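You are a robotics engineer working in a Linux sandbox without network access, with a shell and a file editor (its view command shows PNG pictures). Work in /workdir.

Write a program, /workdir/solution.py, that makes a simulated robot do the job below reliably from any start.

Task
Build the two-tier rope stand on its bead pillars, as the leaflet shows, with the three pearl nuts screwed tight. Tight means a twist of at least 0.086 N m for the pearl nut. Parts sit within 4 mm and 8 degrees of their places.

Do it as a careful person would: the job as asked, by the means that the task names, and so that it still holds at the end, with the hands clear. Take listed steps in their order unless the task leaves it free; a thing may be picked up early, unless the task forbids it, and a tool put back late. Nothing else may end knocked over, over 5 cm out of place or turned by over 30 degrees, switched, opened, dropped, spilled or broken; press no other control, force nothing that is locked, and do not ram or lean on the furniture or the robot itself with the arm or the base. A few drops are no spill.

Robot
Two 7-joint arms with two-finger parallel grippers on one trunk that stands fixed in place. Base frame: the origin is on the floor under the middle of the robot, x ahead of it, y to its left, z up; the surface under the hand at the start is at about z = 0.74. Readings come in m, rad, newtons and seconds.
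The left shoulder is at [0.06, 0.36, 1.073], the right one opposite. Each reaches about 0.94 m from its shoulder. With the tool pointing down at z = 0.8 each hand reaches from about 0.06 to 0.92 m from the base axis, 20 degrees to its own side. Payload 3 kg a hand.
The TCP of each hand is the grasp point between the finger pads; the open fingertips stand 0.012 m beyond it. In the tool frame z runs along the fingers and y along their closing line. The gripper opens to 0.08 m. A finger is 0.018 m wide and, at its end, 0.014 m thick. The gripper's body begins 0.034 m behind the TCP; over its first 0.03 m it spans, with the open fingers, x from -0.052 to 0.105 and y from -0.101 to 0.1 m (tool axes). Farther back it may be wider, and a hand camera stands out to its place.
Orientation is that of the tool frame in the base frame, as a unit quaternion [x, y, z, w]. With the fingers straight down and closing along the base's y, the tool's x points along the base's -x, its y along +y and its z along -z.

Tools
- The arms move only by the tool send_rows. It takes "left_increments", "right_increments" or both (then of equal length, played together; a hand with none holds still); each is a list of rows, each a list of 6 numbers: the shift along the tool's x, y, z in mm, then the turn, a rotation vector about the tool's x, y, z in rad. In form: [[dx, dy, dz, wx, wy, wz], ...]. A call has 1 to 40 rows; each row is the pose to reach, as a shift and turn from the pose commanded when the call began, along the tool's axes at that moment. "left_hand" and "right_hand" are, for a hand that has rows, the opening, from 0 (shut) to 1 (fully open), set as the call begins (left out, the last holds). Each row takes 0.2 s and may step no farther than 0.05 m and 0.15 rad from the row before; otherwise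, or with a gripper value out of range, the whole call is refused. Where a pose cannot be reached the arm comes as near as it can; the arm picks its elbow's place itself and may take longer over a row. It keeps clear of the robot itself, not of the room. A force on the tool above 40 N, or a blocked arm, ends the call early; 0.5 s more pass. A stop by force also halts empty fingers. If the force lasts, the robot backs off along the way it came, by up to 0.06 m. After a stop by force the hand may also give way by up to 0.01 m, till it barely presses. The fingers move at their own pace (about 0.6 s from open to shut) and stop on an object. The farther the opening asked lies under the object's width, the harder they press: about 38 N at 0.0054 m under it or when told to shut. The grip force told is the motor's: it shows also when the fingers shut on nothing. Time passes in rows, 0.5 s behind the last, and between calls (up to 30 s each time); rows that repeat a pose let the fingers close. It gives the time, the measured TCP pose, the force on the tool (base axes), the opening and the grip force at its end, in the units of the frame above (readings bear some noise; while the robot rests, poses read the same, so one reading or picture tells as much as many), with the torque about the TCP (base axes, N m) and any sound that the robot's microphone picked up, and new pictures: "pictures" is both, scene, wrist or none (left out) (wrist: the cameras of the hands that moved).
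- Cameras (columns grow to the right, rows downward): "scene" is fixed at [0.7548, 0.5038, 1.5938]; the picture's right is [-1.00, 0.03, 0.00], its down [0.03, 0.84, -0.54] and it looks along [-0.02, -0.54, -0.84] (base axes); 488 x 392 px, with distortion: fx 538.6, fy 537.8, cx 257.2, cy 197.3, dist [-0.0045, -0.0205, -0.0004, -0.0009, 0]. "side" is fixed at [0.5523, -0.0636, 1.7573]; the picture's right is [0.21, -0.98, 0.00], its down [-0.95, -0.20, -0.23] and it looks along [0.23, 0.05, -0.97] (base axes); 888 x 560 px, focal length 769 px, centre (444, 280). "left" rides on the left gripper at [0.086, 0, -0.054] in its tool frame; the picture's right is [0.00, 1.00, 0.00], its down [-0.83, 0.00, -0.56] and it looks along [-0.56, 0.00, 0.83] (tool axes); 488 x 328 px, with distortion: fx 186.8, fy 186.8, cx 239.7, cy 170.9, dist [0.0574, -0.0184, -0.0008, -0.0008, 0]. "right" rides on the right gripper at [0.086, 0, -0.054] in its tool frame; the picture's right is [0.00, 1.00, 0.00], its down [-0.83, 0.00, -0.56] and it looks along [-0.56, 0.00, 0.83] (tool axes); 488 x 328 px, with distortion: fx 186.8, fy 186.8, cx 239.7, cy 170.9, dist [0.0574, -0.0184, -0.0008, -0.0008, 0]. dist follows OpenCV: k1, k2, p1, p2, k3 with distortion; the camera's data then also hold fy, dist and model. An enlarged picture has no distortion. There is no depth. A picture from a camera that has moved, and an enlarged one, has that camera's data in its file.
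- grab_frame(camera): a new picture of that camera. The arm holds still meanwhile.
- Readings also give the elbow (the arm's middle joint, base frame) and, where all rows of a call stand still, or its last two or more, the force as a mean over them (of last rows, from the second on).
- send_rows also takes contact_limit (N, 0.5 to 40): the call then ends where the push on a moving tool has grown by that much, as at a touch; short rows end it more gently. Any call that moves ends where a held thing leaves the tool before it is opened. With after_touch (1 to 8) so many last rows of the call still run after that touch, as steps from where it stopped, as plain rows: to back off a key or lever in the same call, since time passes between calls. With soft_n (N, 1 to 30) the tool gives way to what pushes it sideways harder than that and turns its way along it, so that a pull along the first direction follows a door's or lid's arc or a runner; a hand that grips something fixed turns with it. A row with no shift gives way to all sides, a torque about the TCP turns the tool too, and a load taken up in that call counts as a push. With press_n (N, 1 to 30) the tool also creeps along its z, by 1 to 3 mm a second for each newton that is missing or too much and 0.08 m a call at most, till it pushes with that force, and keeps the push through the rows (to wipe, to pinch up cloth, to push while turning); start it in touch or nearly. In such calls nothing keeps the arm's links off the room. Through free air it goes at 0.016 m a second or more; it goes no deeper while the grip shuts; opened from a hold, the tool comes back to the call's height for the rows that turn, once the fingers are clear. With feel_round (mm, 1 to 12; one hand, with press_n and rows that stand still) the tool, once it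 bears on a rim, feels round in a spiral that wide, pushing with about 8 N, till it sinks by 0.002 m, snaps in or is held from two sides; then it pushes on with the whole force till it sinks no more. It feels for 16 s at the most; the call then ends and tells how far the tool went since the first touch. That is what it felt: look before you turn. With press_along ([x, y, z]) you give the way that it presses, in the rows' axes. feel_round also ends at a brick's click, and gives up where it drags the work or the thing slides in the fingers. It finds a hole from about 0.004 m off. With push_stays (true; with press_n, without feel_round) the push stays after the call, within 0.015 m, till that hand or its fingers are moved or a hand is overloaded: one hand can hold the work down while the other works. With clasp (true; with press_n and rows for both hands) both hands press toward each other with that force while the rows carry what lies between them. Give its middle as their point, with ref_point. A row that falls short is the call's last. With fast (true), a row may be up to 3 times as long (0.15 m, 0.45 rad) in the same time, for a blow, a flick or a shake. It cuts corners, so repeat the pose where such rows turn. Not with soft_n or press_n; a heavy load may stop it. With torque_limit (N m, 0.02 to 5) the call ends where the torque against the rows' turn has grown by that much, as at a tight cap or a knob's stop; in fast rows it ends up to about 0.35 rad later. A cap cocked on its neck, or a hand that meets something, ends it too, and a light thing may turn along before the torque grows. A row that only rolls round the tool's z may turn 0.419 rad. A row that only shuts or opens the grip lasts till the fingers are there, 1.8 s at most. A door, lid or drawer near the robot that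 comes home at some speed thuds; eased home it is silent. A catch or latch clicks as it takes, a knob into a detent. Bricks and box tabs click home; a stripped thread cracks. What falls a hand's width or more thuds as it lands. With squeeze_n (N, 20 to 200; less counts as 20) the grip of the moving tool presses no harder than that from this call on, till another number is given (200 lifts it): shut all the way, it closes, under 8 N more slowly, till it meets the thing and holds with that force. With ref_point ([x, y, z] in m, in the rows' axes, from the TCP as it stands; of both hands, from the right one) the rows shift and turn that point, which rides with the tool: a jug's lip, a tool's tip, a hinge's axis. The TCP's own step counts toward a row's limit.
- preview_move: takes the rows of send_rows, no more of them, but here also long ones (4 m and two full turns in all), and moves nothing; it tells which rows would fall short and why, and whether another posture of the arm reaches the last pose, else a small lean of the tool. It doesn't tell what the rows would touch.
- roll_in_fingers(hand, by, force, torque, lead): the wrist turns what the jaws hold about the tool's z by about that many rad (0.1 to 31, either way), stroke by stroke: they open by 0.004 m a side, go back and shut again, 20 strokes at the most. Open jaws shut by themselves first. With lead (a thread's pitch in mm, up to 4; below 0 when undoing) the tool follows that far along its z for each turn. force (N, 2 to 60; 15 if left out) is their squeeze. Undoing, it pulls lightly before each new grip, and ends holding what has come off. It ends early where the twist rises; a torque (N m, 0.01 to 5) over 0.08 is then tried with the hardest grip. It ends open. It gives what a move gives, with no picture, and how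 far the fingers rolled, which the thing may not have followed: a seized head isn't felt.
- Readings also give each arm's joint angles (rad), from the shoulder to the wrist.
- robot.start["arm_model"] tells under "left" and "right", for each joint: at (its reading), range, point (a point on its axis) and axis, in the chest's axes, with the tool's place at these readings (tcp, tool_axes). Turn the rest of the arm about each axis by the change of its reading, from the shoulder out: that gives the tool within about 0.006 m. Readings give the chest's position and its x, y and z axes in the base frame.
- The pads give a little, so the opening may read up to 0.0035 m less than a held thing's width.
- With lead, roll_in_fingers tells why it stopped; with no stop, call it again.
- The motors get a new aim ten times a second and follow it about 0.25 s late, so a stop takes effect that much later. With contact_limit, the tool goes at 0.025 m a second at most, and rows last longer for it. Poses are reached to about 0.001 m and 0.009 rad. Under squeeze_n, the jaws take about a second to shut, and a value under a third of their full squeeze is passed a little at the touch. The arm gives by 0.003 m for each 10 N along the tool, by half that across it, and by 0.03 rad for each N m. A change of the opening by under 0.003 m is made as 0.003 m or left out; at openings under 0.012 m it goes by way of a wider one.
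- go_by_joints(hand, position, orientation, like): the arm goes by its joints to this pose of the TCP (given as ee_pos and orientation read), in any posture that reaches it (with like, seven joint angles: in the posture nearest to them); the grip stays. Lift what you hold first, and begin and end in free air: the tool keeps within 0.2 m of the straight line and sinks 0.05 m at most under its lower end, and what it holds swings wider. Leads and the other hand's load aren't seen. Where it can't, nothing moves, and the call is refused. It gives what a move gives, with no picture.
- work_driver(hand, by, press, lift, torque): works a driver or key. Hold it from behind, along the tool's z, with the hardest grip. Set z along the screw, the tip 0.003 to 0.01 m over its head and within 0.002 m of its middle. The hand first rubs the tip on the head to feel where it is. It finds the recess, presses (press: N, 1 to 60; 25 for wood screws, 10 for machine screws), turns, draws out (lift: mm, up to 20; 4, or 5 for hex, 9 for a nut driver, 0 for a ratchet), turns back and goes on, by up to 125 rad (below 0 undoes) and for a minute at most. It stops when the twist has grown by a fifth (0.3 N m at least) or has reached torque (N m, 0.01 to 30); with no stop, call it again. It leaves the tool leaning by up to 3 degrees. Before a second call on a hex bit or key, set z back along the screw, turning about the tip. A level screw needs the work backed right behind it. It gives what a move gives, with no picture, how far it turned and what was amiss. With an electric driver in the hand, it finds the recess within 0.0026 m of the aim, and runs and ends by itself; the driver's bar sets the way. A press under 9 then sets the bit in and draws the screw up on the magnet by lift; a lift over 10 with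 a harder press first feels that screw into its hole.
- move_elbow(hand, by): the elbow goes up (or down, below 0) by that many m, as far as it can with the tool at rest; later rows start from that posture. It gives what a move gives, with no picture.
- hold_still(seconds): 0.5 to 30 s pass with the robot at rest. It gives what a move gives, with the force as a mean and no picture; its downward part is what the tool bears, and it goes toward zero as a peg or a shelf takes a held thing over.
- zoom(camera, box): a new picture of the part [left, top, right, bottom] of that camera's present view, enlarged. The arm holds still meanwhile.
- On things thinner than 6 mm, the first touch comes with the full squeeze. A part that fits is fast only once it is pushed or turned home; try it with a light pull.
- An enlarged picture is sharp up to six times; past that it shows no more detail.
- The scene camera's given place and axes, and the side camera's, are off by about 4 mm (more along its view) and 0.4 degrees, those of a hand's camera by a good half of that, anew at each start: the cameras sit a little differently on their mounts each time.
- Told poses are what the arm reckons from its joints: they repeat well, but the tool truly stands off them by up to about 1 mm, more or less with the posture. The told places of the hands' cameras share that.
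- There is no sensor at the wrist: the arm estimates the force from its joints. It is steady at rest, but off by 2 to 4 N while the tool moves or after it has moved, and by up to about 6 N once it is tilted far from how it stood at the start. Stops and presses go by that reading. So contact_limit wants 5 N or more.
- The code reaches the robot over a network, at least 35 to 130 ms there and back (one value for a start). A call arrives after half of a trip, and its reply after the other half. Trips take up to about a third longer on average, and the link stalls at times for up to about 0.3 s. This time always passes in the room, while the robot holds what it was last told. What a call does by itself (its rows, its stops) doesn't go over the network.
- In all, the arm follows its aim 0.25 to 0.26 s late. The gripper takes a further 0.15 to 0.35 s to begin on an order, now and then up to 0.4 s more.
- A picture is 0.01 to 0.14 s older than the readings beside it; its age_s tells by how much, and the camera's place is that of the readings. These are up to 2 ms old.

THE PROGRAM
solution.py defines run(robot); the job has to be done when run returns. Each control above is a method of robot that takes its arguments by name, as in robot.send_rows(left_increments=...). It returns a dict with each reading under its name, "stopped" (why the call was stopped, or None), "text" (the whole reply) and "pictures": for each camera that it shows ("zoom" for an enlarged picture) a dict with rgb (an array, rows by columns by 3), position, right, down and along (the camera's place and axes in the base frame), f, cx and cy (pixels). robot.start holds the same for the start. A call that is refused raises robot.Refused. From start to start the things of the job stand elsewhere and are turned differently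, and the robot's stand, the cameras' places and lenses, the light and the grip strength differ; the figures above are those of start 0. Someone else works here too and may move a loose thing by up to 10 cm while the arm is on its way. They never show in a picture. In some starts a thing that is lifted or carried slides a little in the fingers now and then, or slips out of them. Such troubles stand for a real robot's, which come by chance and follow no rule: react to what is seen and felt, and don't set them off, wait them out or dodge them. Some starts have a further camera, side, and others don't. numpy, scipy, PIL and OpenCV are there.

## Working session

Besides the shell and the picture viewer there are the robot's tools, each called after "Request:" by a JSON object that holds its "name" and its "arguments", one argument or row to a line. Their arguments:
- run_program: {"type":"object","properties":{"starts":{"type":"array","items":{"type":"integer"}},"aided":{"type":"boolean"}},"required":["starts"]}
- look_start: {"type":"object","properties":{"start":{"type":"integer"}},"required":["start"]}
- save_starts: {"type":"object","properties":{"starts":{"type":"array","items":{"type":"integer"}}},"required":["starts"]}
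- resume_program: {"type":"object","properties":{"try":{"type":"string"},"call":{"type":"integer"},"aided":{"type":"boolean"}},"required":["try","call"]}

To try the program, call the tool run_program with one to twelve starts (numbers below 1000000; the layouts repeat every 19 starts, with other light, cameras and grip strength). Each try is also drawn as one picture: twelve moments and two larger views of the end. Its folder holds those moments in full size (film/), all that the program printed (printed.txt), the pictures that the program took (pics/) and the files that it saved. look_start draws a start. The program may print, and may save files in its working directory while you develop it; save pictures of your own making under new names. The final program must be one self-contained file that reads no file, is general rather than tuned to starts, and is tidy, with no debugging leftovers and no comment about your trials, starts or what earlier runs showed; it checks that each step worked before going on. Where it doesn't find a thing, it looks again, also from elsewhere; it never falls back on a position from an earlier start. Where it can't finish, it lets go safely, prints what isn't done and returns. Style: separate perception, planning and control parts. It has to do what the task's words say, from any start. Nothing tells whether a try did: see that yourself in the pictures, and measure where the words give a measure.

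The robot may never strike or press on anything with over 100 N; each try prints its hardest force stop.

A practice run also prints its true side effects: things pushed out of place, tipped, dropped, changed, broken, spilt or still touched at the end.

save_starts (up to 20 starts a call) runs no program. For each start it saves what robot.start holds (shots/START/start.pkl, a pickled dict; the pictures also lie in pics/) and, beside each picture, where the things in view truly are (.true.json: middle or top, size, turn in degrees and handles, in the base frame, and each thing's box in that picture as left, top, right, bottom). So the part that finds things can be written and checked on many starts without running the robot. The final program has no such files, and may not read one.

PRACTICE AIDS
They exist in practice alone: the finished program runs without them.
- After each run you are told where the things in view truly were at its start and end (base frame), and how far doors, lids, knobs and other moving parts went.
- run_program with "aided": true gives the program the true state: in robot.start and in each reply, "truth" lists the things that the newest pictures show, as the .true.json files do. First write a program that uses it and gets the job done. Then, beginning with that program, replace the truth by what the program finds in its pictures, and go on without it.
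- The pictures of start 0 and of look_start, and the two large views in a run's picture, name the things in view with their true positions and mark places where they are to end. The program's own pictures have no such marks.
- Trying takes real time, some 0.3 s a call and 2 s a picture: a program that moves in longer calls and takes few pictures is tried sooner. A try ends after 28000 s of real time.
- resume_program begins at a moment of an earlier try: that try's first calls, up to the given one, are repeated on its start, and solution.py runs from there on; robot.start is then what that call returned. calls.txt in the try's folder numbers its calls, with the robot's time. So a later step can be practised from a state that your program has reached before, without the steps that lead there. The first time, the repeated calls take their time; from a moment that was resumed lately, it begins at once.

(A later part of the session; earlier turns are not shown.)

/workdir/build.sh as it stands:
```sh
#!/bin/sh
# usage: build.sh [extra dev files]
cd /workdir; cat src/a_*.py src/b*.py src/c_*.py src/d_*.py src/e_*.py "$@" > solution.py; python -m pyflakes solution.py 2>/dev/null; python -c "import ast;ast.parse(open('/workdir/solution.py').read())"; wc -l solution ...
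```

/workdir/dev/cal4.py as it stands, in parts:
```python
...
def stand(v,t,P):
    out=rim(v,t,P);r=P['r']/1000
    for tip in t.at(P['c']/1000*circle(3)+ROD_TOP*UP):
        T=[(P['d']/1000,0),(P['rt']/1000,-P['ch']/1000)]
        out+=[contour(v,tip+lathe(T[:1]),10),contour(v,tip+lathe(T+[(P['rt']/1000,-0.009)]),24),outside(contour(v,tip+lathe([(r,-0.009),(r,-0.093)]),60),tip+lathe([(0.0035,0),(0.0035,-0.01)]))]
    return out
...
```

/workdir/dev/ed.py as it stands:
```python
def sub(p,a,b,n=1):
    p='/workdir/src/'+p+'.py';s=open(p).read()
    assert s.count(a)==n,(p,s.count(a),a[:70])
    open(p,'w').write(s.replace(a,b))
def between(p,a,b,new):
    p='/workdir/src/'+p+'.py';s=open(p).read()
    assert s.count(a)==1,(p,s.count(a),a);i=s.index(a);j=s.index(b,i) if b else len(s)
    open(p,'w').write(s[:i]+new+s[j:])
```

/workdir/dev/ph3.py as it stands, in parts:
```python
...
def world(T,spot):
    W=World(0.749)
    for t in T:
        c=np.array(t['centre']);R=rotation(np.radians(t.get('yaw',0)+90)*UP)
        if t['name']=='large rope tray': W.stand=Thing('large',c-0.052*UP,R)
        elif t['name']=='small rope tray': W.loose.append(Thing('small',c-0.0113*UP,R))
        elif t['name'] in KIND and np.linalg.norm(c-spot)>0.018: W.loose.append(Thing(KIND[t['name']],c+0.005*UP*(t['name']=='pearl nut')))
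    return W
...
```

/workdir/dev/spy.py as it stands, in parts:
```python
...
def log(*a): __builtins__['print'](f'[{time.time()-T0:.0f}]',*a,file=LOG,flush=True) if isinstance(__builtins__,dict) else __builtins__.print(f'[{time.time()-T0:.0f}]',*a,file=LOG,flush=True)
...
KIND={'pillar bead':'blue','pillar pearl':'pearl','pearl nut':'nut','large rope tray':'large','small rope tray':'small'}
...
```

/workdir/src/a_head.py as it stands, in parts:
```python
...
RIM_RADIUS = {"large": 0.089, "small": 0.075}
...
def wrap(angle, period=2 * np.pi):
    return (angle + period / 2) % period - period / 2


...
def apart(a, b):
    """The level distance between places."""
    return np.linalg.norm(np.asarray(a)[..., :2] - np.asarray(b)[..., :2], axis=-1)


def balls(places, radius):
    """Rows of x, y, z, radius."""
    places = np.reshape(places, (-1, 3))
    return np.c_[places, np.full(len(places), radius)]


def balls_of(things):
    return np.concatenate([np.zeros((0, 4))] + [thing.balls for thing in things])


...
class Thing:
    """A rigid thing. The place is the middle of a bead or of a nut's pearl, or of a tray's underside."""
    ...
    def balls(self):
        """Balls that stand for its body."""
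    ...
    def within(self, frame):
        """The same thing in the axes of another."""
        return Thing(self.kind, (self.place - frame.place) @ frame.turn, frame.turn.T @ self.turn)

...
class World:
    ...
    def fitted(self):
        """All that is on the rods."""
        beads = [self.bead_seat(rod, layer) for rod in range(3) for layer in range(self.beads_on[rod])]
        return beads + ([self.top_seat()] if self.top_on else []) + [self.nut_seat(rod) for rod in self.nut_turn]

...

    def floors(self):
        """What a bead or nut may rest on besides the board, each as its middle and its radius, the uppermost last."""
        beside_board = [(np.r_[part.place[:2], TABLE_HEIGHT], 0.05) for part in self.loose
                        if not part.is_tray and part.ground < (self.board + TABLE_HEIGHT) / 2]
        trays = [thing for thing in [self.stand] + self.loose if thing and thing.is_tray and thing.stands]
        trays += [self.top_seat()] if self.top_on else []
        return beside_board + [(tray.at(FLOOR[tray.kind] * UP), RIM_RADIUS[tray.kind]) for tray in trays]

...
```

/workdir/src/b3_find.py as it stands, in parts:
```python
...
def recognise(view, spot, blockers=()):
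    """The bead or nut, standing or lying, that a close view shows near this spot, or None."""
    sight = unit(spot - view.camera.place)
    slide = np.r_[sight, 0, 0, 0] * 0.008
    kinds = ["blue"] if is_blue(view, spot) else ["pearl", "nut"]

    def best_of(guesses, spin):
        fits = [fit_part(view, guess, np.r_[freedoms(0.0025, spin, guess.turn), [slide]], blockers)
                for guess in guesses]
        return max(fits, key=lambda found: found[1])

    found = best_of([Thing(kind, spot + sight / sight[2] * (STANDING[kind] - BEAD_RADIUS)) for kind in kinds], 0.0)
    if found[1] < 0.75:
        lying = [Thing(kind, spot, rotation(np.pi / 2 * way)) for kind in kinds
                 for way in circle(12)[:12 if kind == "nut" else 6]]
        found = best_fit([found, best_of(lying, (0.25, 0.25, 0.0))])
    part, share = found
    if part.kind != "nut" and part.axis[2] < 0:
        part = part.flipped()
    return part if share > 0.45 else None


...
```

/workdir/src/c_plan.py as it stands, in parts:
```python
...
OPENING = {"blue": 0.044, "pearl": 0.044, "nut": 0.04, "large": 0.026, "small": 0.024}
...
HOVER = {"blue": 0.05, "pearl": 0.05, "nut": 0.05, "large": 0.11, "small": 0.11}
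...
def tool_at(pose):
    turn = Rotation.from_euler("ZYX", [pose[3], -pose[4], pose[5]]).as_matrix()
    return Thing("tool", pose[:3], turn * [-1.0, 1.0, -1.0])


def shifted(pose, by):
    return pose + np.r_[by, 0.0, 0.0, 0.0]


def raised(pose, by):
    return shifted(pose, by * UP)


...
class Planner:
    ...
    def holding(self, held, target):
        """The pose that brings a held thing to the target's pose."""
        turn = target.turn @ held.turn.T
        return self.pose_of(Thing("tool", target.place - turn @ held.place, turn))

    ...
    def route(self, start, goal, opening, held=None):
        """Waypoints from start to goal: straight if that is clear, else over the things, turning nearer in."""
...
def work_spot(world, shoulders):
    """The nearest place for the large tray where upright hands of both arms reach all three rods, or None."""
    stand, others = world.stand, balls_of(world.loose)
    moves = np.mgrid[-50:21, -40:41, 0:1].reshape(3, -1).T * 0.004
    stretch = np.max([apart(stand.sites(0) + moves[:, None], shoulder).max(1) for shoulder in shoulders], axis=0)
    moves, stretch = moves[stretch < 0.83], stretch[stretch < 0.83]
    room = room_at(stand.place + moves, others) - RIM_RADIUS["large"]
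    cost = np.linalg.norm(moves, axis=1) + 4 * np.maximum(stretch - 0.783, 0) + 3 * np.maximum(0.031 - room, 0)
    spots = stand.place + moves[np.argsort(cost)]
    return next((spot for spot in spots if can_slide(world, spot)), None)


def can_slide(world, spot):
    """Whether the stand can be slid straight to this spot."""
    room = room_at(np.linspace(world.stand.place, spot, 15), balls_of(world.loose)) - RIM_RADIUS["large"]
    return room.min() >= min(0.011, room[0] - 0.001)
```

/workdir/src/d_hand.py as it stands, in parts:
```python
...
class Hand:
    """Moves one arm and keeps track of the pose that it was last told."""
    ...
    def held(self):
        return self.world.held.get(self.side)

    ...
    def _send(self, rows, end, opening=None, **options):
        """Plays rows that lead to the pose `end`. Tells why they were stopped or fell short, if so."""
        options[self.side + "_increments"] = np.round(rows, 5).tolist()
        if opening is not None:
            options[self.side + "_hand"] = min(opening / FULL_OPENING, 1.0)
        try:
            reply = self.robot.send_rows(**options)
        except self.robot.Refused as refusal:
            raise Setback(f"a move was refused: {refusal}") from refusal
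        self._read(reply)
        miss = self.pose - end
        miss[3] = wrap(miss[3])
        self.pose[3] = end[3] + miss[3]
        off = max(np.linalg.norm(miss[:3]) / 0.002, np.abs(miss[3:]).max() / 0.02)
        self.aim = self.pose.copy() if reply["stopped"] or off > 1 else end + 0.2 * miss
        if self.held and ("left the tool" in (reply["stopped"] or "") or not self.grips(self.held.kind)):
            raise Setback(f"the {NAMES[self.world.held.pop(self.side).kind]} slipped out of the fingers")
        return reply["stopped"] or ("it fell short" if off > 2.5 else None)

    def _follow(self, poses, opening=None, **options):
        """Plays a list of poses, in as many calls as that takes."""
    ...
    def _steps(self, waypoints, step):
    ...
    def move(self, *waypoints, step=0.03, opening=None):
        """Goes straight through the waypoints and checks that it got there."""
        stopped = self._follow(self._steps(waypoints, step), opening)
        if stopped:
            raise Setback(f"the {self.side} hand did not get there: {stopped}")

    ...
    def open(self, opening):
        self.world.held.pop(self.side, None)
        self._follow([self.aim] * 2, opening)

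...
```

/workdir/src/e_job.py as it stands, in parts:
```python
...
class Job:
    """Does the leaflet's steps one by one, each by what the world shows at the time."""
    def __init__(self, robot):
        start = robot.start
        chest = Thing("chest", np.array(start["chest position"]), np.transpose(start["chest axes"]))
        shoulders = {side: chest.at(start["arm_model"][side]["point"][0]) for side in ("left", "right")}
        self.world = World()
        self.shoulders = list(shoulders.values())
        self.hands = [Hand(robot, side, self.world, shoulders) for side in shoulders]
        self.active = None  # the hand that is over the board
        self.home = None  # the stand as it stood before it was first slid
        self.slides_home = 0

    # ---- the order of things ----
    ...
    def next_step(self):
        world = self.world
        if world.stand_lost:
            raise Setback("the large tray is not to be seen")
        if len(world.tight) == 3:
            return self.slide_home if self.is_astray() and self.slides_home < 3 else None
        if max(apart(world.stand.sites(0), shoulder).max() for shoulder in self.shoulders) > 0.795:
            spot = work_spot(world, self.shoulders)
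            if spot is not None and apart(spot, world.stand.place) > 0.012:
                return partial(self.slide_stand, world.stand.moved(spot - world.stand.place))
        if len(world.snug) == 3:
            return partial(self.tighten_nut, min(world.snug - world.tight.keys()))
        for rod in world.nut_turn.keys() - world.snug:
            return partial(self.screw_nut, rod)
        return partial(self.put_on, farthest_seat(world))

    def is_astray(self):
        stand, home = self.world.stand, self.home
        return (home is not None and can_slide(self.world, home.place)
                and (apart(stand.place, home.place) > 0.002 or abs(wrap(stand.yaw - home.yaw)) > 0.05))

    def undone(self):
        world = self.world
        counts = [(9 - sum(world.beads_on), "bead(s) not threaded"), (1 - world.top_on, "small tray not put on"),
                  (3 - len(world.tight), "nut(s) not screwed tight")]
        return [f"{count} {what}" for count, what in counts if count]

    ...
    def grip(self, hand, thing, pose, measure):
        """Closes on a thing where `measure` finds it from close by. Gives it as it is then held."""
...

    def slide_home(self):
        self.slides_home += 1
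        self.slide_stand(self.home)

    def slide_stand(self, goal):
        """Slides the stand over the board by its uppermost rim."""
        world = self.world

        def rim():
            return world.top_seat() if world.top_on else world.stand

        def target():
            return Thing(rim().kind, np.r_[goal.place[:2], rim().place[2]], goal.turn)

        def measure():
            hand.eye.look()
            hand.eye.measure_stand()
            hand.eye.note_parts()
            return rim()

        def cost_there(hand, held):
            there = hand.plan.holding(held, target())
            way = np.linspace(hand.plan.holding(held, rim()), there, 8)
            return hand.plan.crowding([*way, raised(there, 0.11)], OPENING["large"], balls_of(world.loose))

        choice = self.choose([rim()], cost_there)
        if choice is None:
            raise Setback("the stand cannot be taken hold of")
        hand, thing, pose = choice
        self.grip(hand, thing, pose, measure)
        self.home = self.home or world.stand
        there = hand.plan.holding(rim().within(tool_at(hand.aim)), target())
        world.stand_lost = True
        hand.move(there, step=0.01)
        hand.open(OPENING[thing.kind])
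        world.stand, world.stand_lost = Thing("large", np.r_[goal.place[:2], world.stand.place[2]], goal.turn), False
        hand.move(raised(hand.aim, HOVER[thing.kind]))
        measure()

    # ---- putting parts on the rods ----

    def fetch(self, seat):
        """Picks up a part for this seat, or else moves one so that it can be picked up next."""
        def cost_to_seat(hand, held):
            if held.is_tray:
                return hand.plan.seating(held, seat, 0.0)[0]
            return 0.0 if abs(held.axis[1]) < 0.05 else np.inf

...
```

View /workdir/view/a.png

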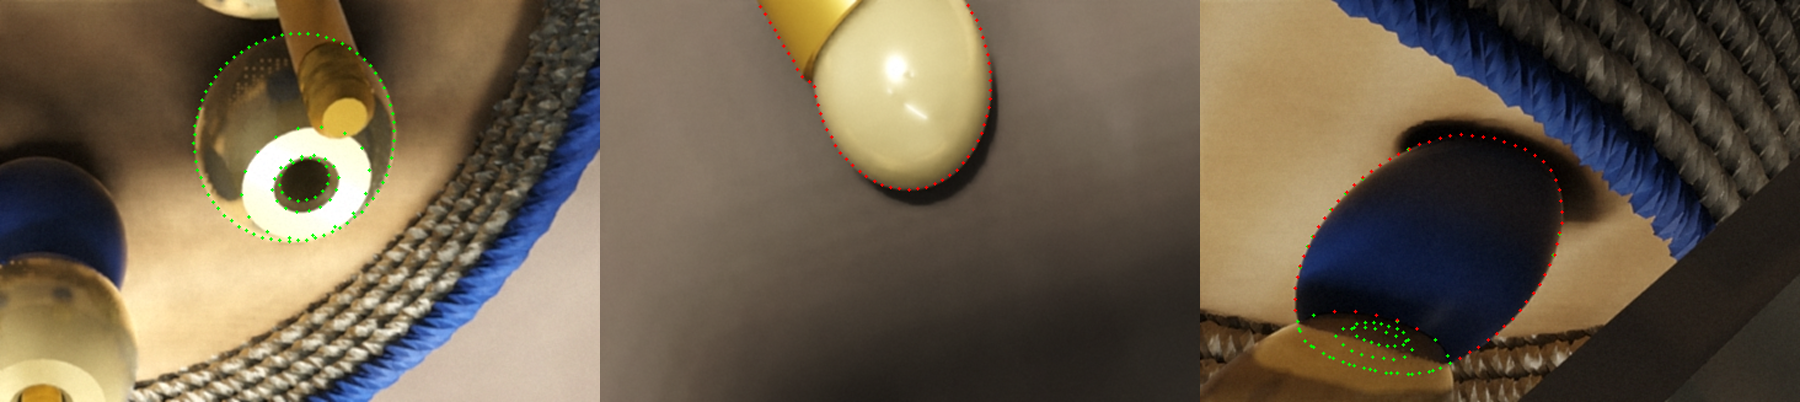

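```bash
cd /workdir && cp -r src old/src_024 && python3 - <<'E'
import sys;sys.path.insert(0,'dev')
from ed import *
sub('b3_find',"return part if share > 0.45 else None","return part if share > 0.56 else None")
sub('d_hand','"it fell short" if off > 2.5','"it fell short" if off > 3.5')
sub('a_head','''    def floors(self):''','''    def beside_stand(self):
        """The loose things that would not go along with the stand, as balls."""
        return balls_of(thing for thing in self.loose if apart(thing.place, self.stand.place) > RIM_RADIUS["large"])

    def floors(self):''')
sub('c_plan',"stand, others = world.stand, balls_of(world.loose)","stand, others = world.stand, world.beside_stand()")
sub('c_plan',"np.linspace(world.stand.place, spot, 15), balls_of(world.loose))","np.linspace(world.stand.place, spot, 15), world.beside_stand())")
sub('e_job','''        self.slides_home = 0
''','')
sub('e_job','''            return self.slide_home if self.is_astray() and self.slides_home < 3 else None''','''            return self.slide_home if self.home and can_slide(world, self.home.place) else None''')
between('e_job','    def is_astray(self):','    def undone(self):','')
between('e_job','    def slide_home(self):','        world = self.world\n\n        def rim()','''    def slide_home(self):
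        self.slide_stand(self.home, tries=3)
        self.home = None

    def slide_stand(self, goal, tries=1):
        """Slides the stand over the board by its uppermost rim. The first pinch may turn it; later ones don't."""
''')
between('e_job','        hand, thing, pose = choice\n        self.grip(hand, thing, pose, measure)','    # ---- putting parts on the rods','''        hand, _, pose = choice
        for attempt in range(tries):
            self.grip(hand, rim(), pose, measure)
            self.home = self.home or world.stand
            pose = hand.plan.holding(rim().within(tool_at(hand.aim)), target())
            run_up = [shifted(pose, (pose[:3] - goal.place) * [0.15, 0.15, 0.0])] if attempt else []
            world.stand_lost = True
            hand.move(*run_up, pose, step=0.01)
            hand.open(OPENING[rim().kind])
            world.stand, world.stand_lost = Thing("large", np.r_[goal.place[:2], world.stand.place[2]], goal.turn), False
            hand.move(raised(hand.aim, HOVER[rim().kind]))
            measure()
            if apart(world.stand.place, goal.place) < 0.002 and abs(wrap(world.stand.yaw - goal.yaw)) < 0.04:
                break

''')
E
cat > dev/inj.py <<'E'

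# ---- dev only: emulated slips ----
RNG=np.random.default_rng()
PDROP={'blue':0.3,'pearl':0.4,'small':0.0,'nut':0.7};FR={'blue':(0.6,1),'pearl':(0.6,1),'small':(0.1,1),'nut':(0.6,1)}
SKIP_SCREW=True
_travel=Hand.travel;DONE=set()
def travel(self,goal,opening=None):
    key=len(self.world.fitted())
    if self.held and traceback.extract_stack(limit=2)[0].name=='aim_at_seat' and key not in DONE:
        DONE.add(key);k=self.held.kind
        if RNG.random()<PDROP[k]:
            poses=self._steps(self.plan.route(self.aim,goal,self.opening,self.held),0.03)
            n=max(int(len(poses)*RNG.uniform(*FR[k]))-3,0)
            if n: self._follow(poses[:n])
            try: self._follow((poses[n:]+poses[-1:]*3)[:5],self.opening+0.03)
            finally:
                r=SPY.grab_frame(camera='scene');SPY.hold_still(seconds=1.5);r=SPY.grab_frame(camera='scene')
                cv2.imwrite(f'drop{key}.png',r['pictures']['scene']['rgb'][...,::-1])
                known=[t.place for t in self.world.loose+self.world.fitted()]
                new=[t for t in SPY.truth if KIND.get(t['name'])==k and (k=='small' or min(np.linalg.norm(np.array(t['centre'])-p) for p in known)>0.012)]
                log('DROP',key,k,self.world.beads_on,[(np.round(1000*(np.array(t['centre'])-self.world.stand.place)).tolist(),t.get('tilt')) for t in new])
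                self._follow([self.aim]*2,0.0)
    _travel(self,goal,opening)
Hand.travel=travel
if SKIP_SCREW:
    def _skip(self,rod): self.world.snug.add(rod);self.world.tight[rod]=0.0
    Job.screw_nut=_skip
E
./build.sh && python3 dev/lint.py && ./build.sh dev/spy.py dev/inj.py
```

```text
1826 solution.py
long 1645 121
unused top {'run'}
unused local grasp {'held'}
1909 solution.py
```

Request:
{"name": "run_program", "arguments": {
  "starts": [123,124,125,126,127,128,129,130,131,132],
  "aided": true
}}

```text
start 123: the program ran to its end; ended at 765 s after 604 calls; force stops 0; side effects: none; picture: runs/025_start123/film.png
truly, at the start (base frame, m): large rope tray middle [0.795, -0.053, 0.801], turned -89.0 degrees; small rope tray middle [0.819, -0.267, 0.76], turned -89.0 degrees; pillar bead middle [0.857, 0.108, 0.762], turned -89.0 degrees; pillar bead middle [0.786, 0.177, 0.762], turned -89.0 degrees; pillar bead middle [0.715, 0.246, 0.762], turned -89.0 degrees; pillar pearl middle [0.787, 0.107, 0.762], turned -89.0 degrees; pillar pearl middle [0.716, 0.176, 0.762], turned -89.0 degrees; pillar pearl middle [0.855, 0.248, 0.762], turned -89.0 degrees; pillar bead middle [0.717, 0.106, 0.762], turned -89.0 degrees; pillar bead middle [0.856, 0.178, 0.762], turned -89.0 degrees; pillar bead middle [0.785, 0.247, 0.762], turned -89.0 degrees; pearl nut middle [0.683, -0.205, 0.767], turned -89.0 degrees; pearl nut middle [0.684, -0.28, 0.767], turned -89.0 degrees; pearl nut middle [0.686, -0.355, 0.767], turned -89.0 degrees; brown work board middle [0.75, -0.054, 0.744], turned -89.0 degrees
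truly, at the end (base frame, m): large rope tray middle [0.794, -0.053, 0.801], turned -90.0 degrees; small rope tray middle [0.795, -0.053, 0.848], turned -90.0 degrees; pillar bead middle [0.838, -0.054, 0.824], turned -73.0 degrees; pillar bead middle [0.771, -0.016, 0.772], turned -98.0 degrees; pillar bead middle [0.772, -0.092, 0.772], turned -94.0 degrees; pillar pearl middle [0.773, -0.091, 0.798], turned -120.0 degrees; pillar pearl middle [0.772, -0.016, 0.798], turned 169.0 degrees; pillar pearl middle [0.839, -0.054, 0.798], turned -106.0 degrees; pillar bead middle [0.838, -0.053, 0.772], turned -89.0 degrees; pillar bead middle [0.771, -0.016, 0.824], turned -90.0 degrees; pillar bead middle [0.773, -0.091, 0.824], turned -89.0 degrees; pearl nut middle [0.838, -0.053, 0.867], turned -119.0 degrees; pearl nut middle [0.772, -0.015, 0.867], turned -89.0 degrees; pearl nut middle [0.772, -0.091, 0.867], turned -118.0 degrees; brown work board middle [0.75, -0.054, 0.744], turned -89.0 degrees
Setback: the blue bead is not where it was.
Setback: the blue bead slipped out of the fingers.
Setback: the pearl bead slipped out of the fingers.
Setback: the pearl bead slipped out of the fingers.
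Setback: the blue bead slipped out of the fingers.
Setback: the blue bead slipped out of the fingers.
Setback: the blue bead is not where it was.
Setback: the blue bead slipped out of the fingers.
Setback: the nut slipped out of the fingers.
Setback: the nut slipped out of the fingers.
The stand is built; its nuts took 0.00, 0.00, 0.00 N m.

start 124: the program ran to its end; ended at 732 s after 572 calls; force stops 0; side effects: none; picture: runs/025_start124/film.png
truly, at the start (base frame, m): large rope tray middle [0.798, -0.056, 0.801], turned -90.0 degrees; small rope tray middle [0.817, -0.271, 0.76], turned -90.0 degrees; pillar bead middle [0.863, 0.104, 0.762], turned -90.0 degrees; pillar bead middle [0.793, 0.174, 0.762], turned -90.0 degrees; pillar bead middle [0.723, 0.244, 0.762], turned -90.0 degrees; pillar pearl middle [0.793, 0.104, 0.762], turned -90.0 degrees; pillar pearl middle [0.723, 0.174, 0.762], turned -90.0 degrees; pillar pearl middle [0.863, 0.244, 0.762], turned -90.0 degrees; pillar bead middle [0.723, 0.104, 0.762], turned -90.0 degrees; pillar bead middle [0.863, 0.174, 0.762], turned -90.0 degrees; pillar bead middle [0.793, 0.244, 0.762], turned -90.0 degrees; pearl nut middle [0.682, -0.206, 0.767], turned -90.0 degrees; pearl nut middle [0.682, -0.281, 0.767], turned -90.0 degrees; pearl nut middle [0.682, -0.356, 0.767], turned -90.0 degrees; brown work board middle [0.753, -0.056, 0.744], turned -90.0 degrees
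truly, at the end (base frame, m): large rope tray middle [0.795, -0.056, 0.801], turned -90.0 degrees; small rope tray middle [0.797, -0.056, 0.848], turned -91.0 degrees; pillar bead middle [0.84, -0.057, 0.824], turned -61.0 degrees; pillar bead middle [0.773, -0.017, 0.772], turned -90.0 degrees; pillar bead middle [0.774, -0.094, 0.772], turned -89.0 degrees; pillar pearl middle [0.774, -0.018, 0.798], turned -90.0 degrees; pillar pearl middle [0.773, -0.094, 0.798], turned -87.0 degrees; pillar pearl middle [0.84, -0.057, 0.798], turned -90.0 degrees; pillar bead middle [0.773, -0.094, 0.824], turned -90.0 degrees; pillar bead middle [0.774, -0.018, 0.824], turned -87.0 degrees; pillar bead middle [0.839, -0.056, 0.772], turned -90.0 degrees; pearl nut middle [0.839, -0.056, 0.867], turned 115.0 degrees; pearl nut middle [0.774, -0.017, 0.867], turned -89.0 degrees; pearl nut middle [0.773, -0.094, 0.867], turned -88.0 degrees; brown work board middle [0.753, -0.056, 0.744], turned -90.0 degrees
Setback: the blue bead slipped out of the fingers.
Setback: the pearl bead slipped out of the fingers.
Setback: the pearl bead slipped out of the fingers.
Setback: the blue bead slipped out of the fingers.
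Setback: the nut slipped out of the fingers.
Setback: the nut slipped out of the fingers.
Setback: there is no room to take the nut this way.
The stand is built; its nuts took 0.00, 0.00, 0.00 N m.

start 125: the program ran to its end; ended at 474 s after 399 calls; force stops 0; side effects: none; picture: runs/025_start125/film.png
truly, at the start (base frame, m): large rope tray middle [0.8, -0.05, 0.801], turned -90.0 degrees; small rope tray middle [0.82, -0.265, 0.76], turned -90.0 degrees; pillar bead middle [0.865, 0.11, 0.762], turned -90.0 degrees; pillar bead middle [0.795, 0.18, 0.762], turned -90.0 degrees; pillar bead middle [0.725, 0.25, 0.762], turned -90.0 degrees; pillar pearl middle [0.795, 0.11, 0.762], turned -90.0 degrees; pillar pearl middle [0.725, 0.18, 0.762], turned -90.0 degrees; pillar pearl middle [0.865, 0.25, 0.762], turned -90.0 degrees; pillar bead middle [0.725, 0.11, 0.762], turned -90.0 degrees; pillar bead middle [0.865, 0.18, 0.762], turned -90.0 degrees; pillar bead middle [0.795, 0.25, 0.762], turned -90.0 degrees; pearl nut middle [0.685, -0.2, 0.767], turned -90.0 degrees; pearl nut middle [0.685, -0.275, 0.767], turned -90.0 degrees; pearl nut middle [0.685, -0.35, 0.767], turned -90.0 degrees; brown work board middle [0.755, -0.05, 0.744], turned -90.0 degrees; napkin middle [0.926, 0.512, 0.758], its own corners [[0.93, 0.625, 0.741], [0.967, 0.533, 0.741], [0.885, 0.418, 0.741], [0.84, 0.572, 0.741]], 33% lying open
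truly, at the end (base frame, m): large rope tray middle [0.801, -0.05, 0.801], turned -90.0 degrees; small rope tray middle [0.802, -0.051, 0.848], turned -90.0 degrees; pillar bead middle [0.845, -0.051, 0.824], turned -94.0 degrees; pillar bead middle [0.779, -0.089, 0.824], turned -90.0 degrees; pillar bead middle [0.778, -0.089, 0.772], turned -88.0 degrees; pillar pearl middle [0.779, -0.013, 0.798], turned -92.0 degrees; pillar pearl middle [0.779, -0.089, 0.798], turned -91.0 degrees; pillar pearl middle [0.845, -0.051, 0.798], turned -94.0 degrees; pillar bead middle [0.779, -0.013, 0.772], turned -91.0 degrees; pillar bead middle [0.779, -0.013, 0.824], turned -82.0 degrees; pillar bead middle [0.845, -0.051, 0.772], turned -85.0 degrees; pearl nut middle [0.845, -0.051, 0.867], turned -90.0 degrees; pearl nut middle [0.779, -0.088, 0.867], turned -117.0 degrees; pearl nut middle [0.779, -0.012, 0.867], turned -120.0 degrees; brown work board middle [0.755, -0.05, 0.744], turned -90.0 degrees
Setback: the pearl bead slipped out of the fingers.
Setback: the nut slipped out of the fingers.
Setback: the nut slipped out of the fingers.
The stand is built; its nuts took 0.00, 0.00, 0.00 N m.

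start 126: the program ran to its end; ended at 502 s after 425 calls; force stops 0; side effects: none; picture: runs/025_start126/film.png
truly, at the start (base frame, m): large rope tray middle [0.785, -0.05, 0.801], turned -90.0 degrees; small rope tray middle [0.805, -0.265, 0.76], turned -90.0 degrees; pillar bead middle [0.85, 0.11, 0.762], turned -90.0 degrees; pillar bead middle [0.78, 0.18, 0.762], turned -90.0 degrees; pillar bead middle [0.71, 0.25, 0.762], turned -90.0 degrees; pillar pearl middle [0.78, 0.11, 0.762], turned -90.0 degrees; pillar pearl middle [0.71, 0.18, 0.762], turned -90.0 degrees; pillar pearl middle [0.85, 0.25, 0.762], turned -90.0 degrees; pillar bead middle [0.71, 0.11, 0.762], turned -90.0 degrees; pillar bead middle [0.85, 0.18, 0.762], turned -90.0 degrees; pillar bead middle [0.78, 0.25, 0.762], turned -90.0 degrees; pearl nut middle [0.67, -0.2, 0.767], turned -90.0 degrees; pearl nut middle [0.67, -0.275, 0.767], turned -90.0 degrees; pearl nut middle [0.67, -0.35, 0.767], turned -90.0 degrees; brown work board middle [0.74, -0.05, 0.744], turned -90.0 degrees
truly, at the end (base frame, m): large rope tray middle [0.787, -0.052, 0.801], turned -90.0 degrees; small rope tray middle [0.787, -0.05, 0.848], turned -90.0 degrees; pillar bead middle [0.83, -0.051, 0.824], turned -88.0 degrees; pillar bead middle [0.765, -0.014, 0.772], turned -90.0 degrees; pillar bead middle [0.765, -0.089, 0.772], turned -87.0 degrees; pillar pearl middle [0.83, -0.051, 0.798], turned -88.0 degrees; pillar pearl middle [0.765, -0.089, 0.798], turned -91.0 degrees; pillar pearl middle [0.764, -0.014, 0.798], turned -91.0 degrees; pillar bead middle [0.83, -0.051, 0.772], turned -118.0 degrees; pillar bead middle [0.764, -0.014, 0.824], turned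 -91.0 degrees; pillar bead middle [0.765, -0.089, 0.824], turned -89.0 degrees; pearl nut middle [0.831, -0.052, 0.867], turned -99.0 degrees; pearl nut middle [0.764, -0.09, 0.867], turned -118.0 degrees; pearl nut middle [0.765, -0.013, 0.867], turned -118.0 degrees; brown work board middle [0.74, -0.05, 0.744], turned -90.0 degrees
Setback: the blue bead slipped out of the fingers.
Setback: the blue bead is not where it was.
Setback: the nut slipped out of the fingers.
Setback: the nut slipped out of the fingers.
The stand is built; its nuts took 0.00, 0.00, 0.00 N m.

start 127: the program ran to its end; ended at 1088 s after 727 calls; force stops 0; side effects: none; picture: runs/025_start127/film.png
truly, at the start (base frame, m): large rope tray middle [0.8, -0.05, 0.801], turned -90.0 degrees; small rope tray middle [0.82, -0.265, 0.76], turned -90.0 degrees; pillar bead middle [0.865, 0.11, 0.762], turned -90.0 degrees; pillar bead middle [0.795, 0.18, 0.762], turned -90.0 degrees; pillar bead middle [0.725, 0.25, 0.762], turned -90.0 degrees; pillar pearl middle [0.795, 0.11, 0.762], turned -90.0 degrees; pillar pearl middle [0.725, 0.18, 0.762], turned -90.0 degrees; pillar pearl middle [0.865, 0.25, 0.762], turned -90.0 degrees; pillar bead middle [0.725, 0.11, 0.762], turned -90.0 degrees; pillar bead middle [0.865, 0.18, 0.762], turned -90.0 degrees; pillar bead middle [0.795, 0.25, 0.762], turned -90.0 degrees; pearl nut middle [0.685, -0.2, 0.767], turned -90.0 degrees; pearl nut middle [0.685, -0.275, 0.767], turned -90.0 degrees; pearl nut middle [0.685, -0.35, 0.767], turned -90.0 degrees; brown work board middle [0.755, -0.05, 0.744], turned -90.0 degrees; napkin middle [0.925, 0.513, 0.758], its own corners [[0.93, 0.626, 0.741], [0.967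, 0.534, 0.741], [0.885, 0.419, 0.741], [0.84, 0.572, 0.741]], 33% lying open
truly, at the end (base frame, m): large rope tray middle [0.696, -0.028, 0.801], turned -91.0 degrees; small rope tray middle [0.82, -0.265, 0.76], turned -90.0 degrees; pillar bead middle [0.724, 0.037, 0.772], turned -88.0 degrees; pillar bead middle [0.969, 0.033, 0.755], turned -151.0 degrees; pillar bead middle [0.675, -0.066, 0.772], turned -90.0 degrees; pillar pearl middle [0.675, 0.01, 0.798], turned -93.0 degrees; pillar pearl middle [0.674, -0.066, 0.798], turned -90.0 degrees; pillar pearl middle [0.741, -0.028, 0.798], turned -84.0 degrees; pillar bead middle [0.74, -0.029, 0.772], turned -92.0 degrees; pillar bead middle [0.673, -0.066, 0.824], turned -90.0 degrees; pillar bead middle [0.675, 0.009, 0.772], turned -88.0 degrees; pearl nut middle [0.685, -0.2, 0.767], turned -90.0 degrees; pearl nut middle [0.685, -0.275, 0.767], turned -90.0 degrees; pearl nut middle [0.685, -0.35, 0.767], turned -90.0 degrees; brown work board middle [0.755, -0.05, 0.744], turned -90.0 degrees
Setback: the blue bead slipped out of the fingers.
Setback: the blue bead slipped out of the fingers.
Setback: the blue bead cannot be taken hold of.
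Setback: the blue bead cannot be taken hold of.
Setback: the blue bead cannot be taken hold of.
Setback: the blue bead cannot be taken hold of.
Setback: the blue bead cannot be taken hold of.
Setback: the blue bead cannot be taken hold of.
Setback: the blue bead cannot be taken hold of.
Setback: the blue bead cannot be taken hold of.
Setback: the blue bead cannot be taken hold of.
Setback: the blue bead cannot be taken hold of.
Setback: the blue bead cannot be taken hold of.
Setback: the blue bead cannot be taken hold of.
Setback: the blue bead cannot be taken hold of.
Not done: 2 bead(s) not threaded, 1 small tray not put on, 3 nut(s) not screwed tight.

start 128: the program ran to its end; ended at 507 s after 462 calls; force stops 0; side effects: none; picture: runs/025_start128/film.png
truly, at the start (base frame, m): large rope tray middle [0.788, -0.051, 0.801], turned -90.0 degrees; small rope tray middle [0.807, -0.266, 0.76], turned -90.0 degrees; pillar bead middle [0.854, 0.109, 0.762], turned -90.0 degrees; pillar bead middle [0.785, 0.179, 0.762], turned -90.0 degrees; pillar bead middle [0.715, 0.249, 0.762], turned -90.0 degrees; pillar pearl middle [0.784, 0.109, 0.762], turned -90.0 degrees; pillar pearl middle [0.715, 0.179, 0.762], turned -90.0 degrees; pillar pearl middle [0.855, 0.249, 0.762], turned -90.0 degrees; pillar bead middle [0.714, 0.109, 0.762], turned -90.0 degrees; pillar bead middle [0.855, 0.179, 0.762], turned -90.0 degrees; pillar bead middle [0.785, 0.249, 0.762], turned -90.0 degrees; pearl nut middle [0.672, -0.2, 0.767], turned -90.0 degrees; pearl nut middle [0.672, -0.275, 0.767], turned -90.0 degrees; pearl nut middle [0.671, -0.35, 0.767], turned -90.0 degrees; brown work board middle [0.743, -0.051, 0.744], turned -90.0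 degrees
truly, at the end (base frame, m): large rope tray middle [0.786, -0.051, 0.801], turned -91.0 degrees; small rope tray middle [0.788, -0.051, 0.848], turned -91.0 degrees; pillar bead middle [0.83, -0.053, 0.824], turned -91.0 degrees; pillar bead middle [0.83, -0.052, 0.772], turned -91.0 degrees; pillar bead middle [0.764, -0.089, 0.824], turned -108.0 degrees; pillar pearl middle [0.765, -0.013, 0.798], turned -92.0 degrees; pillar pearl middle [0.764, -0.089, 0.798], turned -92.0 degrees; pillar pearl middle [0.831, -0.053, 0.798], turned -126.0 degrees; pillar bead middle [0.764, -0.013, 0.772], turned -79.0 degrees; pillar bead middle [0.764, -0.013, 0.824], turned -90.0 degrees; pillar bead middle [0.764, -0.089, 0.772], turned -61.0 degrees; pearl nut middle [0.764, -0.089, 0.867], turned -121.0 degrees; pearl nut middle [0.83, -0.052, 0.867], turned -120.0 degrees; pearl nut middle [0.765, -0.013, 0.867], turned -120.0 degrees; brown work board middle [0.743, -0.051, 0.744], turned -90.0 degrees
Setback: the blue bead is not where it was.
Setback: the blue bead slipped out of the fingers.
Setback: the blue bead slipped out of the fingers.
Setback: the pearl bead slipped out of the fingers.
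Setback: the pearl bead slipped out of the fingers.
Setback: the nut slipped out of the fingers.
The stand is built; its nuts took 0.00, 0.00, 0.00 N m.

start 129: the program ran to its end; ended at 473 s after 406 calls; force stops 0; side effects: none; picture: runs/025_start129/film.png
truly, at the start (base frame, m): large rope tray middle [0.8, -0.05, 0.801], turned -90.0 degrees; small rope tray middle [0.82, -0.265, 0.76], turned -90.0 degrees; pillar bead middle [0.865, 0.11, 0.762], turned -90.0 degrees; pillar bead middle [0.795, 0.18, 0.762], turned -90.0 degrees; pillar bead middle [0.725, 0.25, 0.762], turned -90.0 degrees; pillar pearl middle [0.795, 0.11, 0.762], turned -90.0 degrees; pillar pearl middle [0.725, 0.18, 0.762], turned -90.0 degrees; pillar pearl middle [0.865, 0.25, 0.762], turned -90.0 degrees; pillar bead middle [0.725, 0.11, 0.762], turned -90.0 degrees; pillar bead middle [0.865, 0.18, 0.762], turned -90.0 degrees; pillar bead middle [0.795, 0.25, 0.762], turned -90.0 degrees; pearl nut middle [0.685, -0.2, 0.767], turned -90.0 degrees; pearl nut middle [0.685, -0.275, 0.767], turned -90.0 degrees; pearl nut middle [0.685, -0.35, 0.767], turned -90.0 degrees; brown work board middle [0.755, -0.05, 0.744], turned -90.0 degrees
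truly, at the end (base frame, m): large rope tray middle [0.799, -0.05, 0.801], turned -91.0 degrees; small rope tray middle [0.8, -0.051, 0.848], turned -91.0 degrees; pillar bead middle [0.843, -0.051, 0.824], turned -92.0 degrees; pillar bead middle [0.842, -0.051, 0.772], turned -89.0 degrees; pillar bead middle [0.776, -0.089, 0.772], turned -90.0 degrees; pillar pearl middle [0.777, -0.011, 0.798], turned -89.0 degrees; pillar pearl middle [0.776, -0.088, 0.798], turned -92.0 degrees; pillar pearl middle [0.842, -0.051, 0.798], turned -83.0 degrees; pillar bead middle [0.777, -0.012, 0.772], turned -91.0 degrees; pillar bead middle [0.777, -0.012, 0.824], turned -89.0 degrees; pillar bead middle [0.776, -0.088, 0.824], turned -92.0 degrees; pearl nut middle [0.776, -0.088, 0.867], turned -100.0 degrees; pearl nut middle [0.843, -0.051, 0.867], turned -121.0 degrees; pearl nut middle [0.777, -0.012, 0.867], turned -120.0 degrees; brown work board middle [0.755, -0.05, 0.744], turned -90.0 degrees
Setback: the blue bead slipped out of the fingers.
Setback: the blue bead slipped out of the fingers.
Setback: the nut slipped out of the fingers.
The stand is built; its nuts took 0.00, 0.00, 0.00 N m.

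start 130: the program ran to its end; ended at 480 s after 301 calls; force stops 0; side effects: none; picture: runs/025_start130/film.png
truly, at the start (base frame, m): large rope tray middle [0.8, -0.063, 0.801], turned -91.0 degrees; small rope tray middle [0.818, -0.278, 0.76], turned -91.0 degrees; pillar bead middle [0.867, 0.096, 0.762], turned -91.0 degrees; pillar bead middle [0.798, 0.167, 0.762], turned -91.0 degrees; pillar bead middle [0.728, 0.238, 0.762], turned -91.0 degrees; pillar pearl middle [0.797, 0.097, 0.762], turned -91.0 degrees; pillar pearl middle [0.728, 0.168, 0.762], turned -91.0 degrees; pillar pearl middle [0.868, 0.236, 0.762], turned -91.0 degrees; pillar bead middle [0.727, 0.098, 0.762], turned -91.0 degrees; pillar bead middle [0.868, 0.166, 0.762], turned -91.0 degrees; pillar bead middle [0.798, 0.237, 0.762], turned -91.0 degrees; pearl nut middle [0.684, -0.212, 0.767], turned -91.0 degrees; pearl nut middle [0.683, -0.287, 0.767], turned -91.0 degrees; pearl nut middle [0.682, -0.362, 0.767], turned -91.0 degrees; brown work board middle [0.755, -0.062, 0.744], turned -91.0 degrees
truly, at the end (base frame, m): large rope tray middle [0.688, -0.04, 0.801], turned -90.0 degrees; small rope tray middle [0.818, -0.278, 0.76], turned -91.0 degrees; pillar bead middle [0.666, -0.002, 0.824], turned -132.0 degrees; pillar bead middle [0.721, 0.0, 0.772], turned -93.0 degrees; pillar bead middle [0.666, -0.002, 0.772], turned -91.0 degrees; pillar pearl middle [0.667, -0.002, 0.798], turned -95.0 degrees; pillar pearl middle [0.665, -0.077, 0.798], turned -89.0 degrees; pillar pearl middle [0.732, -0.04, 0.798], turned -90.0 degrees; pillar bead middle [0.665, -0.078, 0.772], turned -91.0 degrees; pillar bead middle [0.666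, -0.077, 0.824], turned -93.0 degrees; pillar bead middle [0.733, -0.041, 0.772], turned -90.0 degrees; pearl nut middle [0.684, -0.212, 0.767], turned -91.0 degrees; pearl nut middle [0.683, -0.287, 0.767], turned -91.0 degrees; pearl nut middle [0.682, -0.362, 0.767], turned -91.0 degrees; brown work board middle [0.755, -0.062, 0.744], turned -91.0 degrees
Setback: the blue bead slipped out of the fingers.
Setback: the blue bead slipped out of the fingers.
Setback: there is no room to take the blue bead this way.
Setback: the blue bead slipped out of the fingers.
Setback: the blue bead cannot be taken hold of.
Setback: the blue bead cannot be taken hold of.
Setback: the blue bead cannot be taken hold of.
Setback: the blue bead cannot be taken hold of.
Setback: the blue bead cannot be taken hold of.
Setback: the blue bead cannot be taken hold of.
Setback: the blue bead cannot be taken hold of.
Setback: the blue bead cannot be taken hold of.
Setback: the blue bead cannot be taken hold of.
Setback: the blue bead cannot be taken hold of.
Setback: the blue bead cannot be taken hold of.
Setback: the blue bead cannot be taken hold of.
Setback: the blue bead cannot be taken hold of.
Setback: the blue bead cannot be taken hold of.
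Not done: 1 bead(s) not threaded, 1 small tray not put on, 3 nut(s) not screwed tight.

start 131: the program ran to its end; ended at 1225 s after 983 calls; force stops 0; side effects: pressed on wall light with the arm or base; picture: runs/025_start131/film.png
truly, at the start (base frame, m): large rope tray middle [0.789, -0.055, 0.801], turned -90.0 degrees; small rope tray middle [0.808, -0.27, 0.76], turned -90.0 degrees; pillar bead middle [0.855, 0.105, 0.762], turned -90.0 degrees; pillar bead middle [0.785, 0.175, 0.762], turned -90.0 degrees; pillar bead middle [0.716, 0.246, 0.762], turned -90.0 degrees; pillar pearl middle [0.785, 0.105, 0.762], turned -90.0 degrees; pillar pearl middle [0.715, 0.176, 0.762], turned -90.0 degrees; pillar pearl middle [0.856, 0.245, 0.762], turned -90.0 degrees; pillar bead middle [0.715, 0.106, 0.762], turned -90.0 degrees; pillar bead middle [0.855, 0.175, 0.762], turned -90.0 degrees; pillar bead middle [0.786, 0.245, 0.762], turned -90.0 degrees; pearl nut middle [0.673, -0.204, 0.767], turned -90.0 degrees; pearl nut middle [0.673, -0.279, 0.767], turned -90.0 degrees; pearl nut middle [0.672, -0.354, 0.767], turned -90.0 degrees; brown work board middle [0.744, -0.055, 0.744], turned -90.0 degrees
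truly, at the end (base frame, m): large rope tray middle [0.691, -0.03, 0.801], turned -90.0 degrees; small rope tray middle [0.808, -0.27, 0.76], turned -90.0 degrees; pillar bead middle [0.67, -0.068, 0.824], turned -90.0 degrees; pillar bead middle [0.785, 0.141, 0.762], turned 135.0 degrees; pillar bead middle [0.669, -0.068, 0.772], turned -90.0 degrees; pillar pearl middle [0.669, 0.009, 0.798], turned -79.0 degrees; pillar pearl middle [0.669, -0.068, 0.798], turned -106.0 degrees; pillar pearl middle [0.735, -0.029, 0.798], turned -70.0 degrees; pillar bead middle [0.735, -0.029, 0.772], turned -89.0 degrees; pillar bead middle [0.669, 0.008, 0.772], turned -60.0 degrees; pillar bead middle [0.75, 0.246, 0.762], turned -132.0 degrees; pearl nut middle [0.673, -0.204, 0.767], turned -90.0 degrees; pearl nut middle [0.673, -0.279, 0.767], turned -90.0 degrees; pearl nut middle [0.672, -0.354, 0.767], turned -90.0 degrees; brown work board middle [0.744, -0.055, 0.744], turned -90.0 degrees
Setback: the blue bead slipped out of the fingers.
Setback: the blue bead slipped out of the fingers.
Setback: the pearl bead slipped out of the fingers.
Setback: no blue bead is to be seen.
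Setback: no blue bead is to be seen.
Setback: no blue bead is to be seen.
Setback: no blue bead is to be seen.
Setback: no blue bead is to be seen.
Setback: no blue bead is to be seen.
Setback: no blue bead is to be seen.
Setback: no blue bead is to be seen.
Setback: no blue bead is to be seen.
Setback: no blue bead is to be seen.
Setback: the left hand did not get there: it fell short.
Setback: the left hand did not get there: stopped in row 7 (left hand): the arm was blocked (forearm on something outside); the commanded pose is now the measured one.
Setback: the left hand did not get there: stopped in row 2 (left hand): the arm was blocked (forearm on something outside); the commanded pose is now the measured one.
Not done: 2 bead(s) not threaded, 1 small tray not put on, 3 nut(s) not screwed tight.

start 132: the program ran to its end; ended at 498 s after 372 calls; force stops 0; side effects: none; picture: runs/025_start132/film.png
truly, at the start (base frame, m): large rope tray middle [0.795, -0.054, 0.801], turned -90.0 degrees; small rope tray middle [0.813, -0.269, 0.76], turned -90.0 degrees; pillar bead middle [0.861, 0.105, 0.762], turned -90.0 degrees; pillar bead middle [0.791, 0.176, 0.762], turned -90.0 degrees; pillar bead middle [0.722, 0.246, 0.762], turned -90.0 degrees; pillar pearl middle [0.791, 0.106, 0.762], turned -90.0 degrees; pillar pearl middle [0.721, 0.176, 0.762], turned -90.0 degrees; pillar pearl middle [0.862, 0.245, 0.762], turned -90.0 degrees; pillar bead middle [0.721, 0.106, 0.762], turned -90.0 degrees; pillar bead middle [0.861, 0.175, 0.762], turned -90.0 degrees; pillar bead middle [0.792, 0.246, 0.762], turned -90.0 degrees; pearl nut middle [0.679, -0.204, 0.767], turned -90.0 degrees; pearl nut middle [0.678, -0.279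, 0.767], turned -90.0 degrees; pearl nut middle [0.678, -0.354, 0.767], turned -90.0 degrees; brown work board middle [0.75, -0.054, 0.744], turned -90.0 degrees
truly, at the end (base frame, m): large rope tray middle [0.693, -0.027, 0.801], turned -90.0 degrees; small rope tray middle [0.813, -0.269, 0.76], turned -90.0 degrees; pillar bead middle [0.861, 0.105, 0.762], turned -90.0 degrees; pillar bead middle [0.744, 0.164, 0.764], turned 69.0 degrees; pillar bead middle [0.67, -0.066, 0.772], turned 121.0 degrees; pillar pearl middle [0.685, -0.026, 0.775], turned -74.0 degrees; pillar pearl middle [0.67, -0.065, 0.798], turned -107.0 degrees; pillar pearl middle [0.737, -0.026, 0.798], turned -87.0 degrees; pillar bead middle [0.67, 0.011, 0.772], turned -104.0 degrees; pillar bead middle [0.861, 0.175, 0.762], turned -90.0 degrees; pillar bead middle [0.737, -0.027, 0.772], turned -64.0 degrees; pearl nut middle [0.679, -0.204, 0.767], turned -90.0 degrees; pearl nut middle [0.678, -0.279, 0.767], turned -90.0 degrees; pearl nut middle [0.678, -0.354, 0.767], turned -90.0 degrees; brown work board middle [0.75, -0.054, 0.744], turned -90.0 degrees
Setback: the blue bead slipped out of the fingers.
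Setback: the blue bead is not where it was.
Setback: the blue bead slipped out of the fingers.
Setback: the blue bead slipped out of the fingers.
Setback: the pearl bead slipped out of the fingers.
Setback: the pearl bead slipped out of the fingers.
Setback: the pearl bead cannot be taken hold of.
Setback: the pearl bead cannot be taken hold of.
Setback: the pearl bead cannot be taken hold of.
Setback: the pearl bead cannot be taken hold of.
Setback: the pearl bead cannot be taken hold of.
Setback: the pearl bead cannot be taken hold of.
Setback: the pearl bead cannot be taken hold of.
Setback: the pearl bead cannot be taken hold of.
Setback: the pearl bead cannot be taken hold of.
Setback: the pearl bead cannot be taken hold of.
Setback: the pearl bead cannot be taken hold of.
Setback: the pearl bead cannot be taken hold of.
Setback: the pearl bead cannot be taken hold of.
Setback: the pearl bead cannot be taken hold of.
Not done: 4 bead(s) not threaded, 1 small tray not put on, 3 nut(s) not screwed tight.
```

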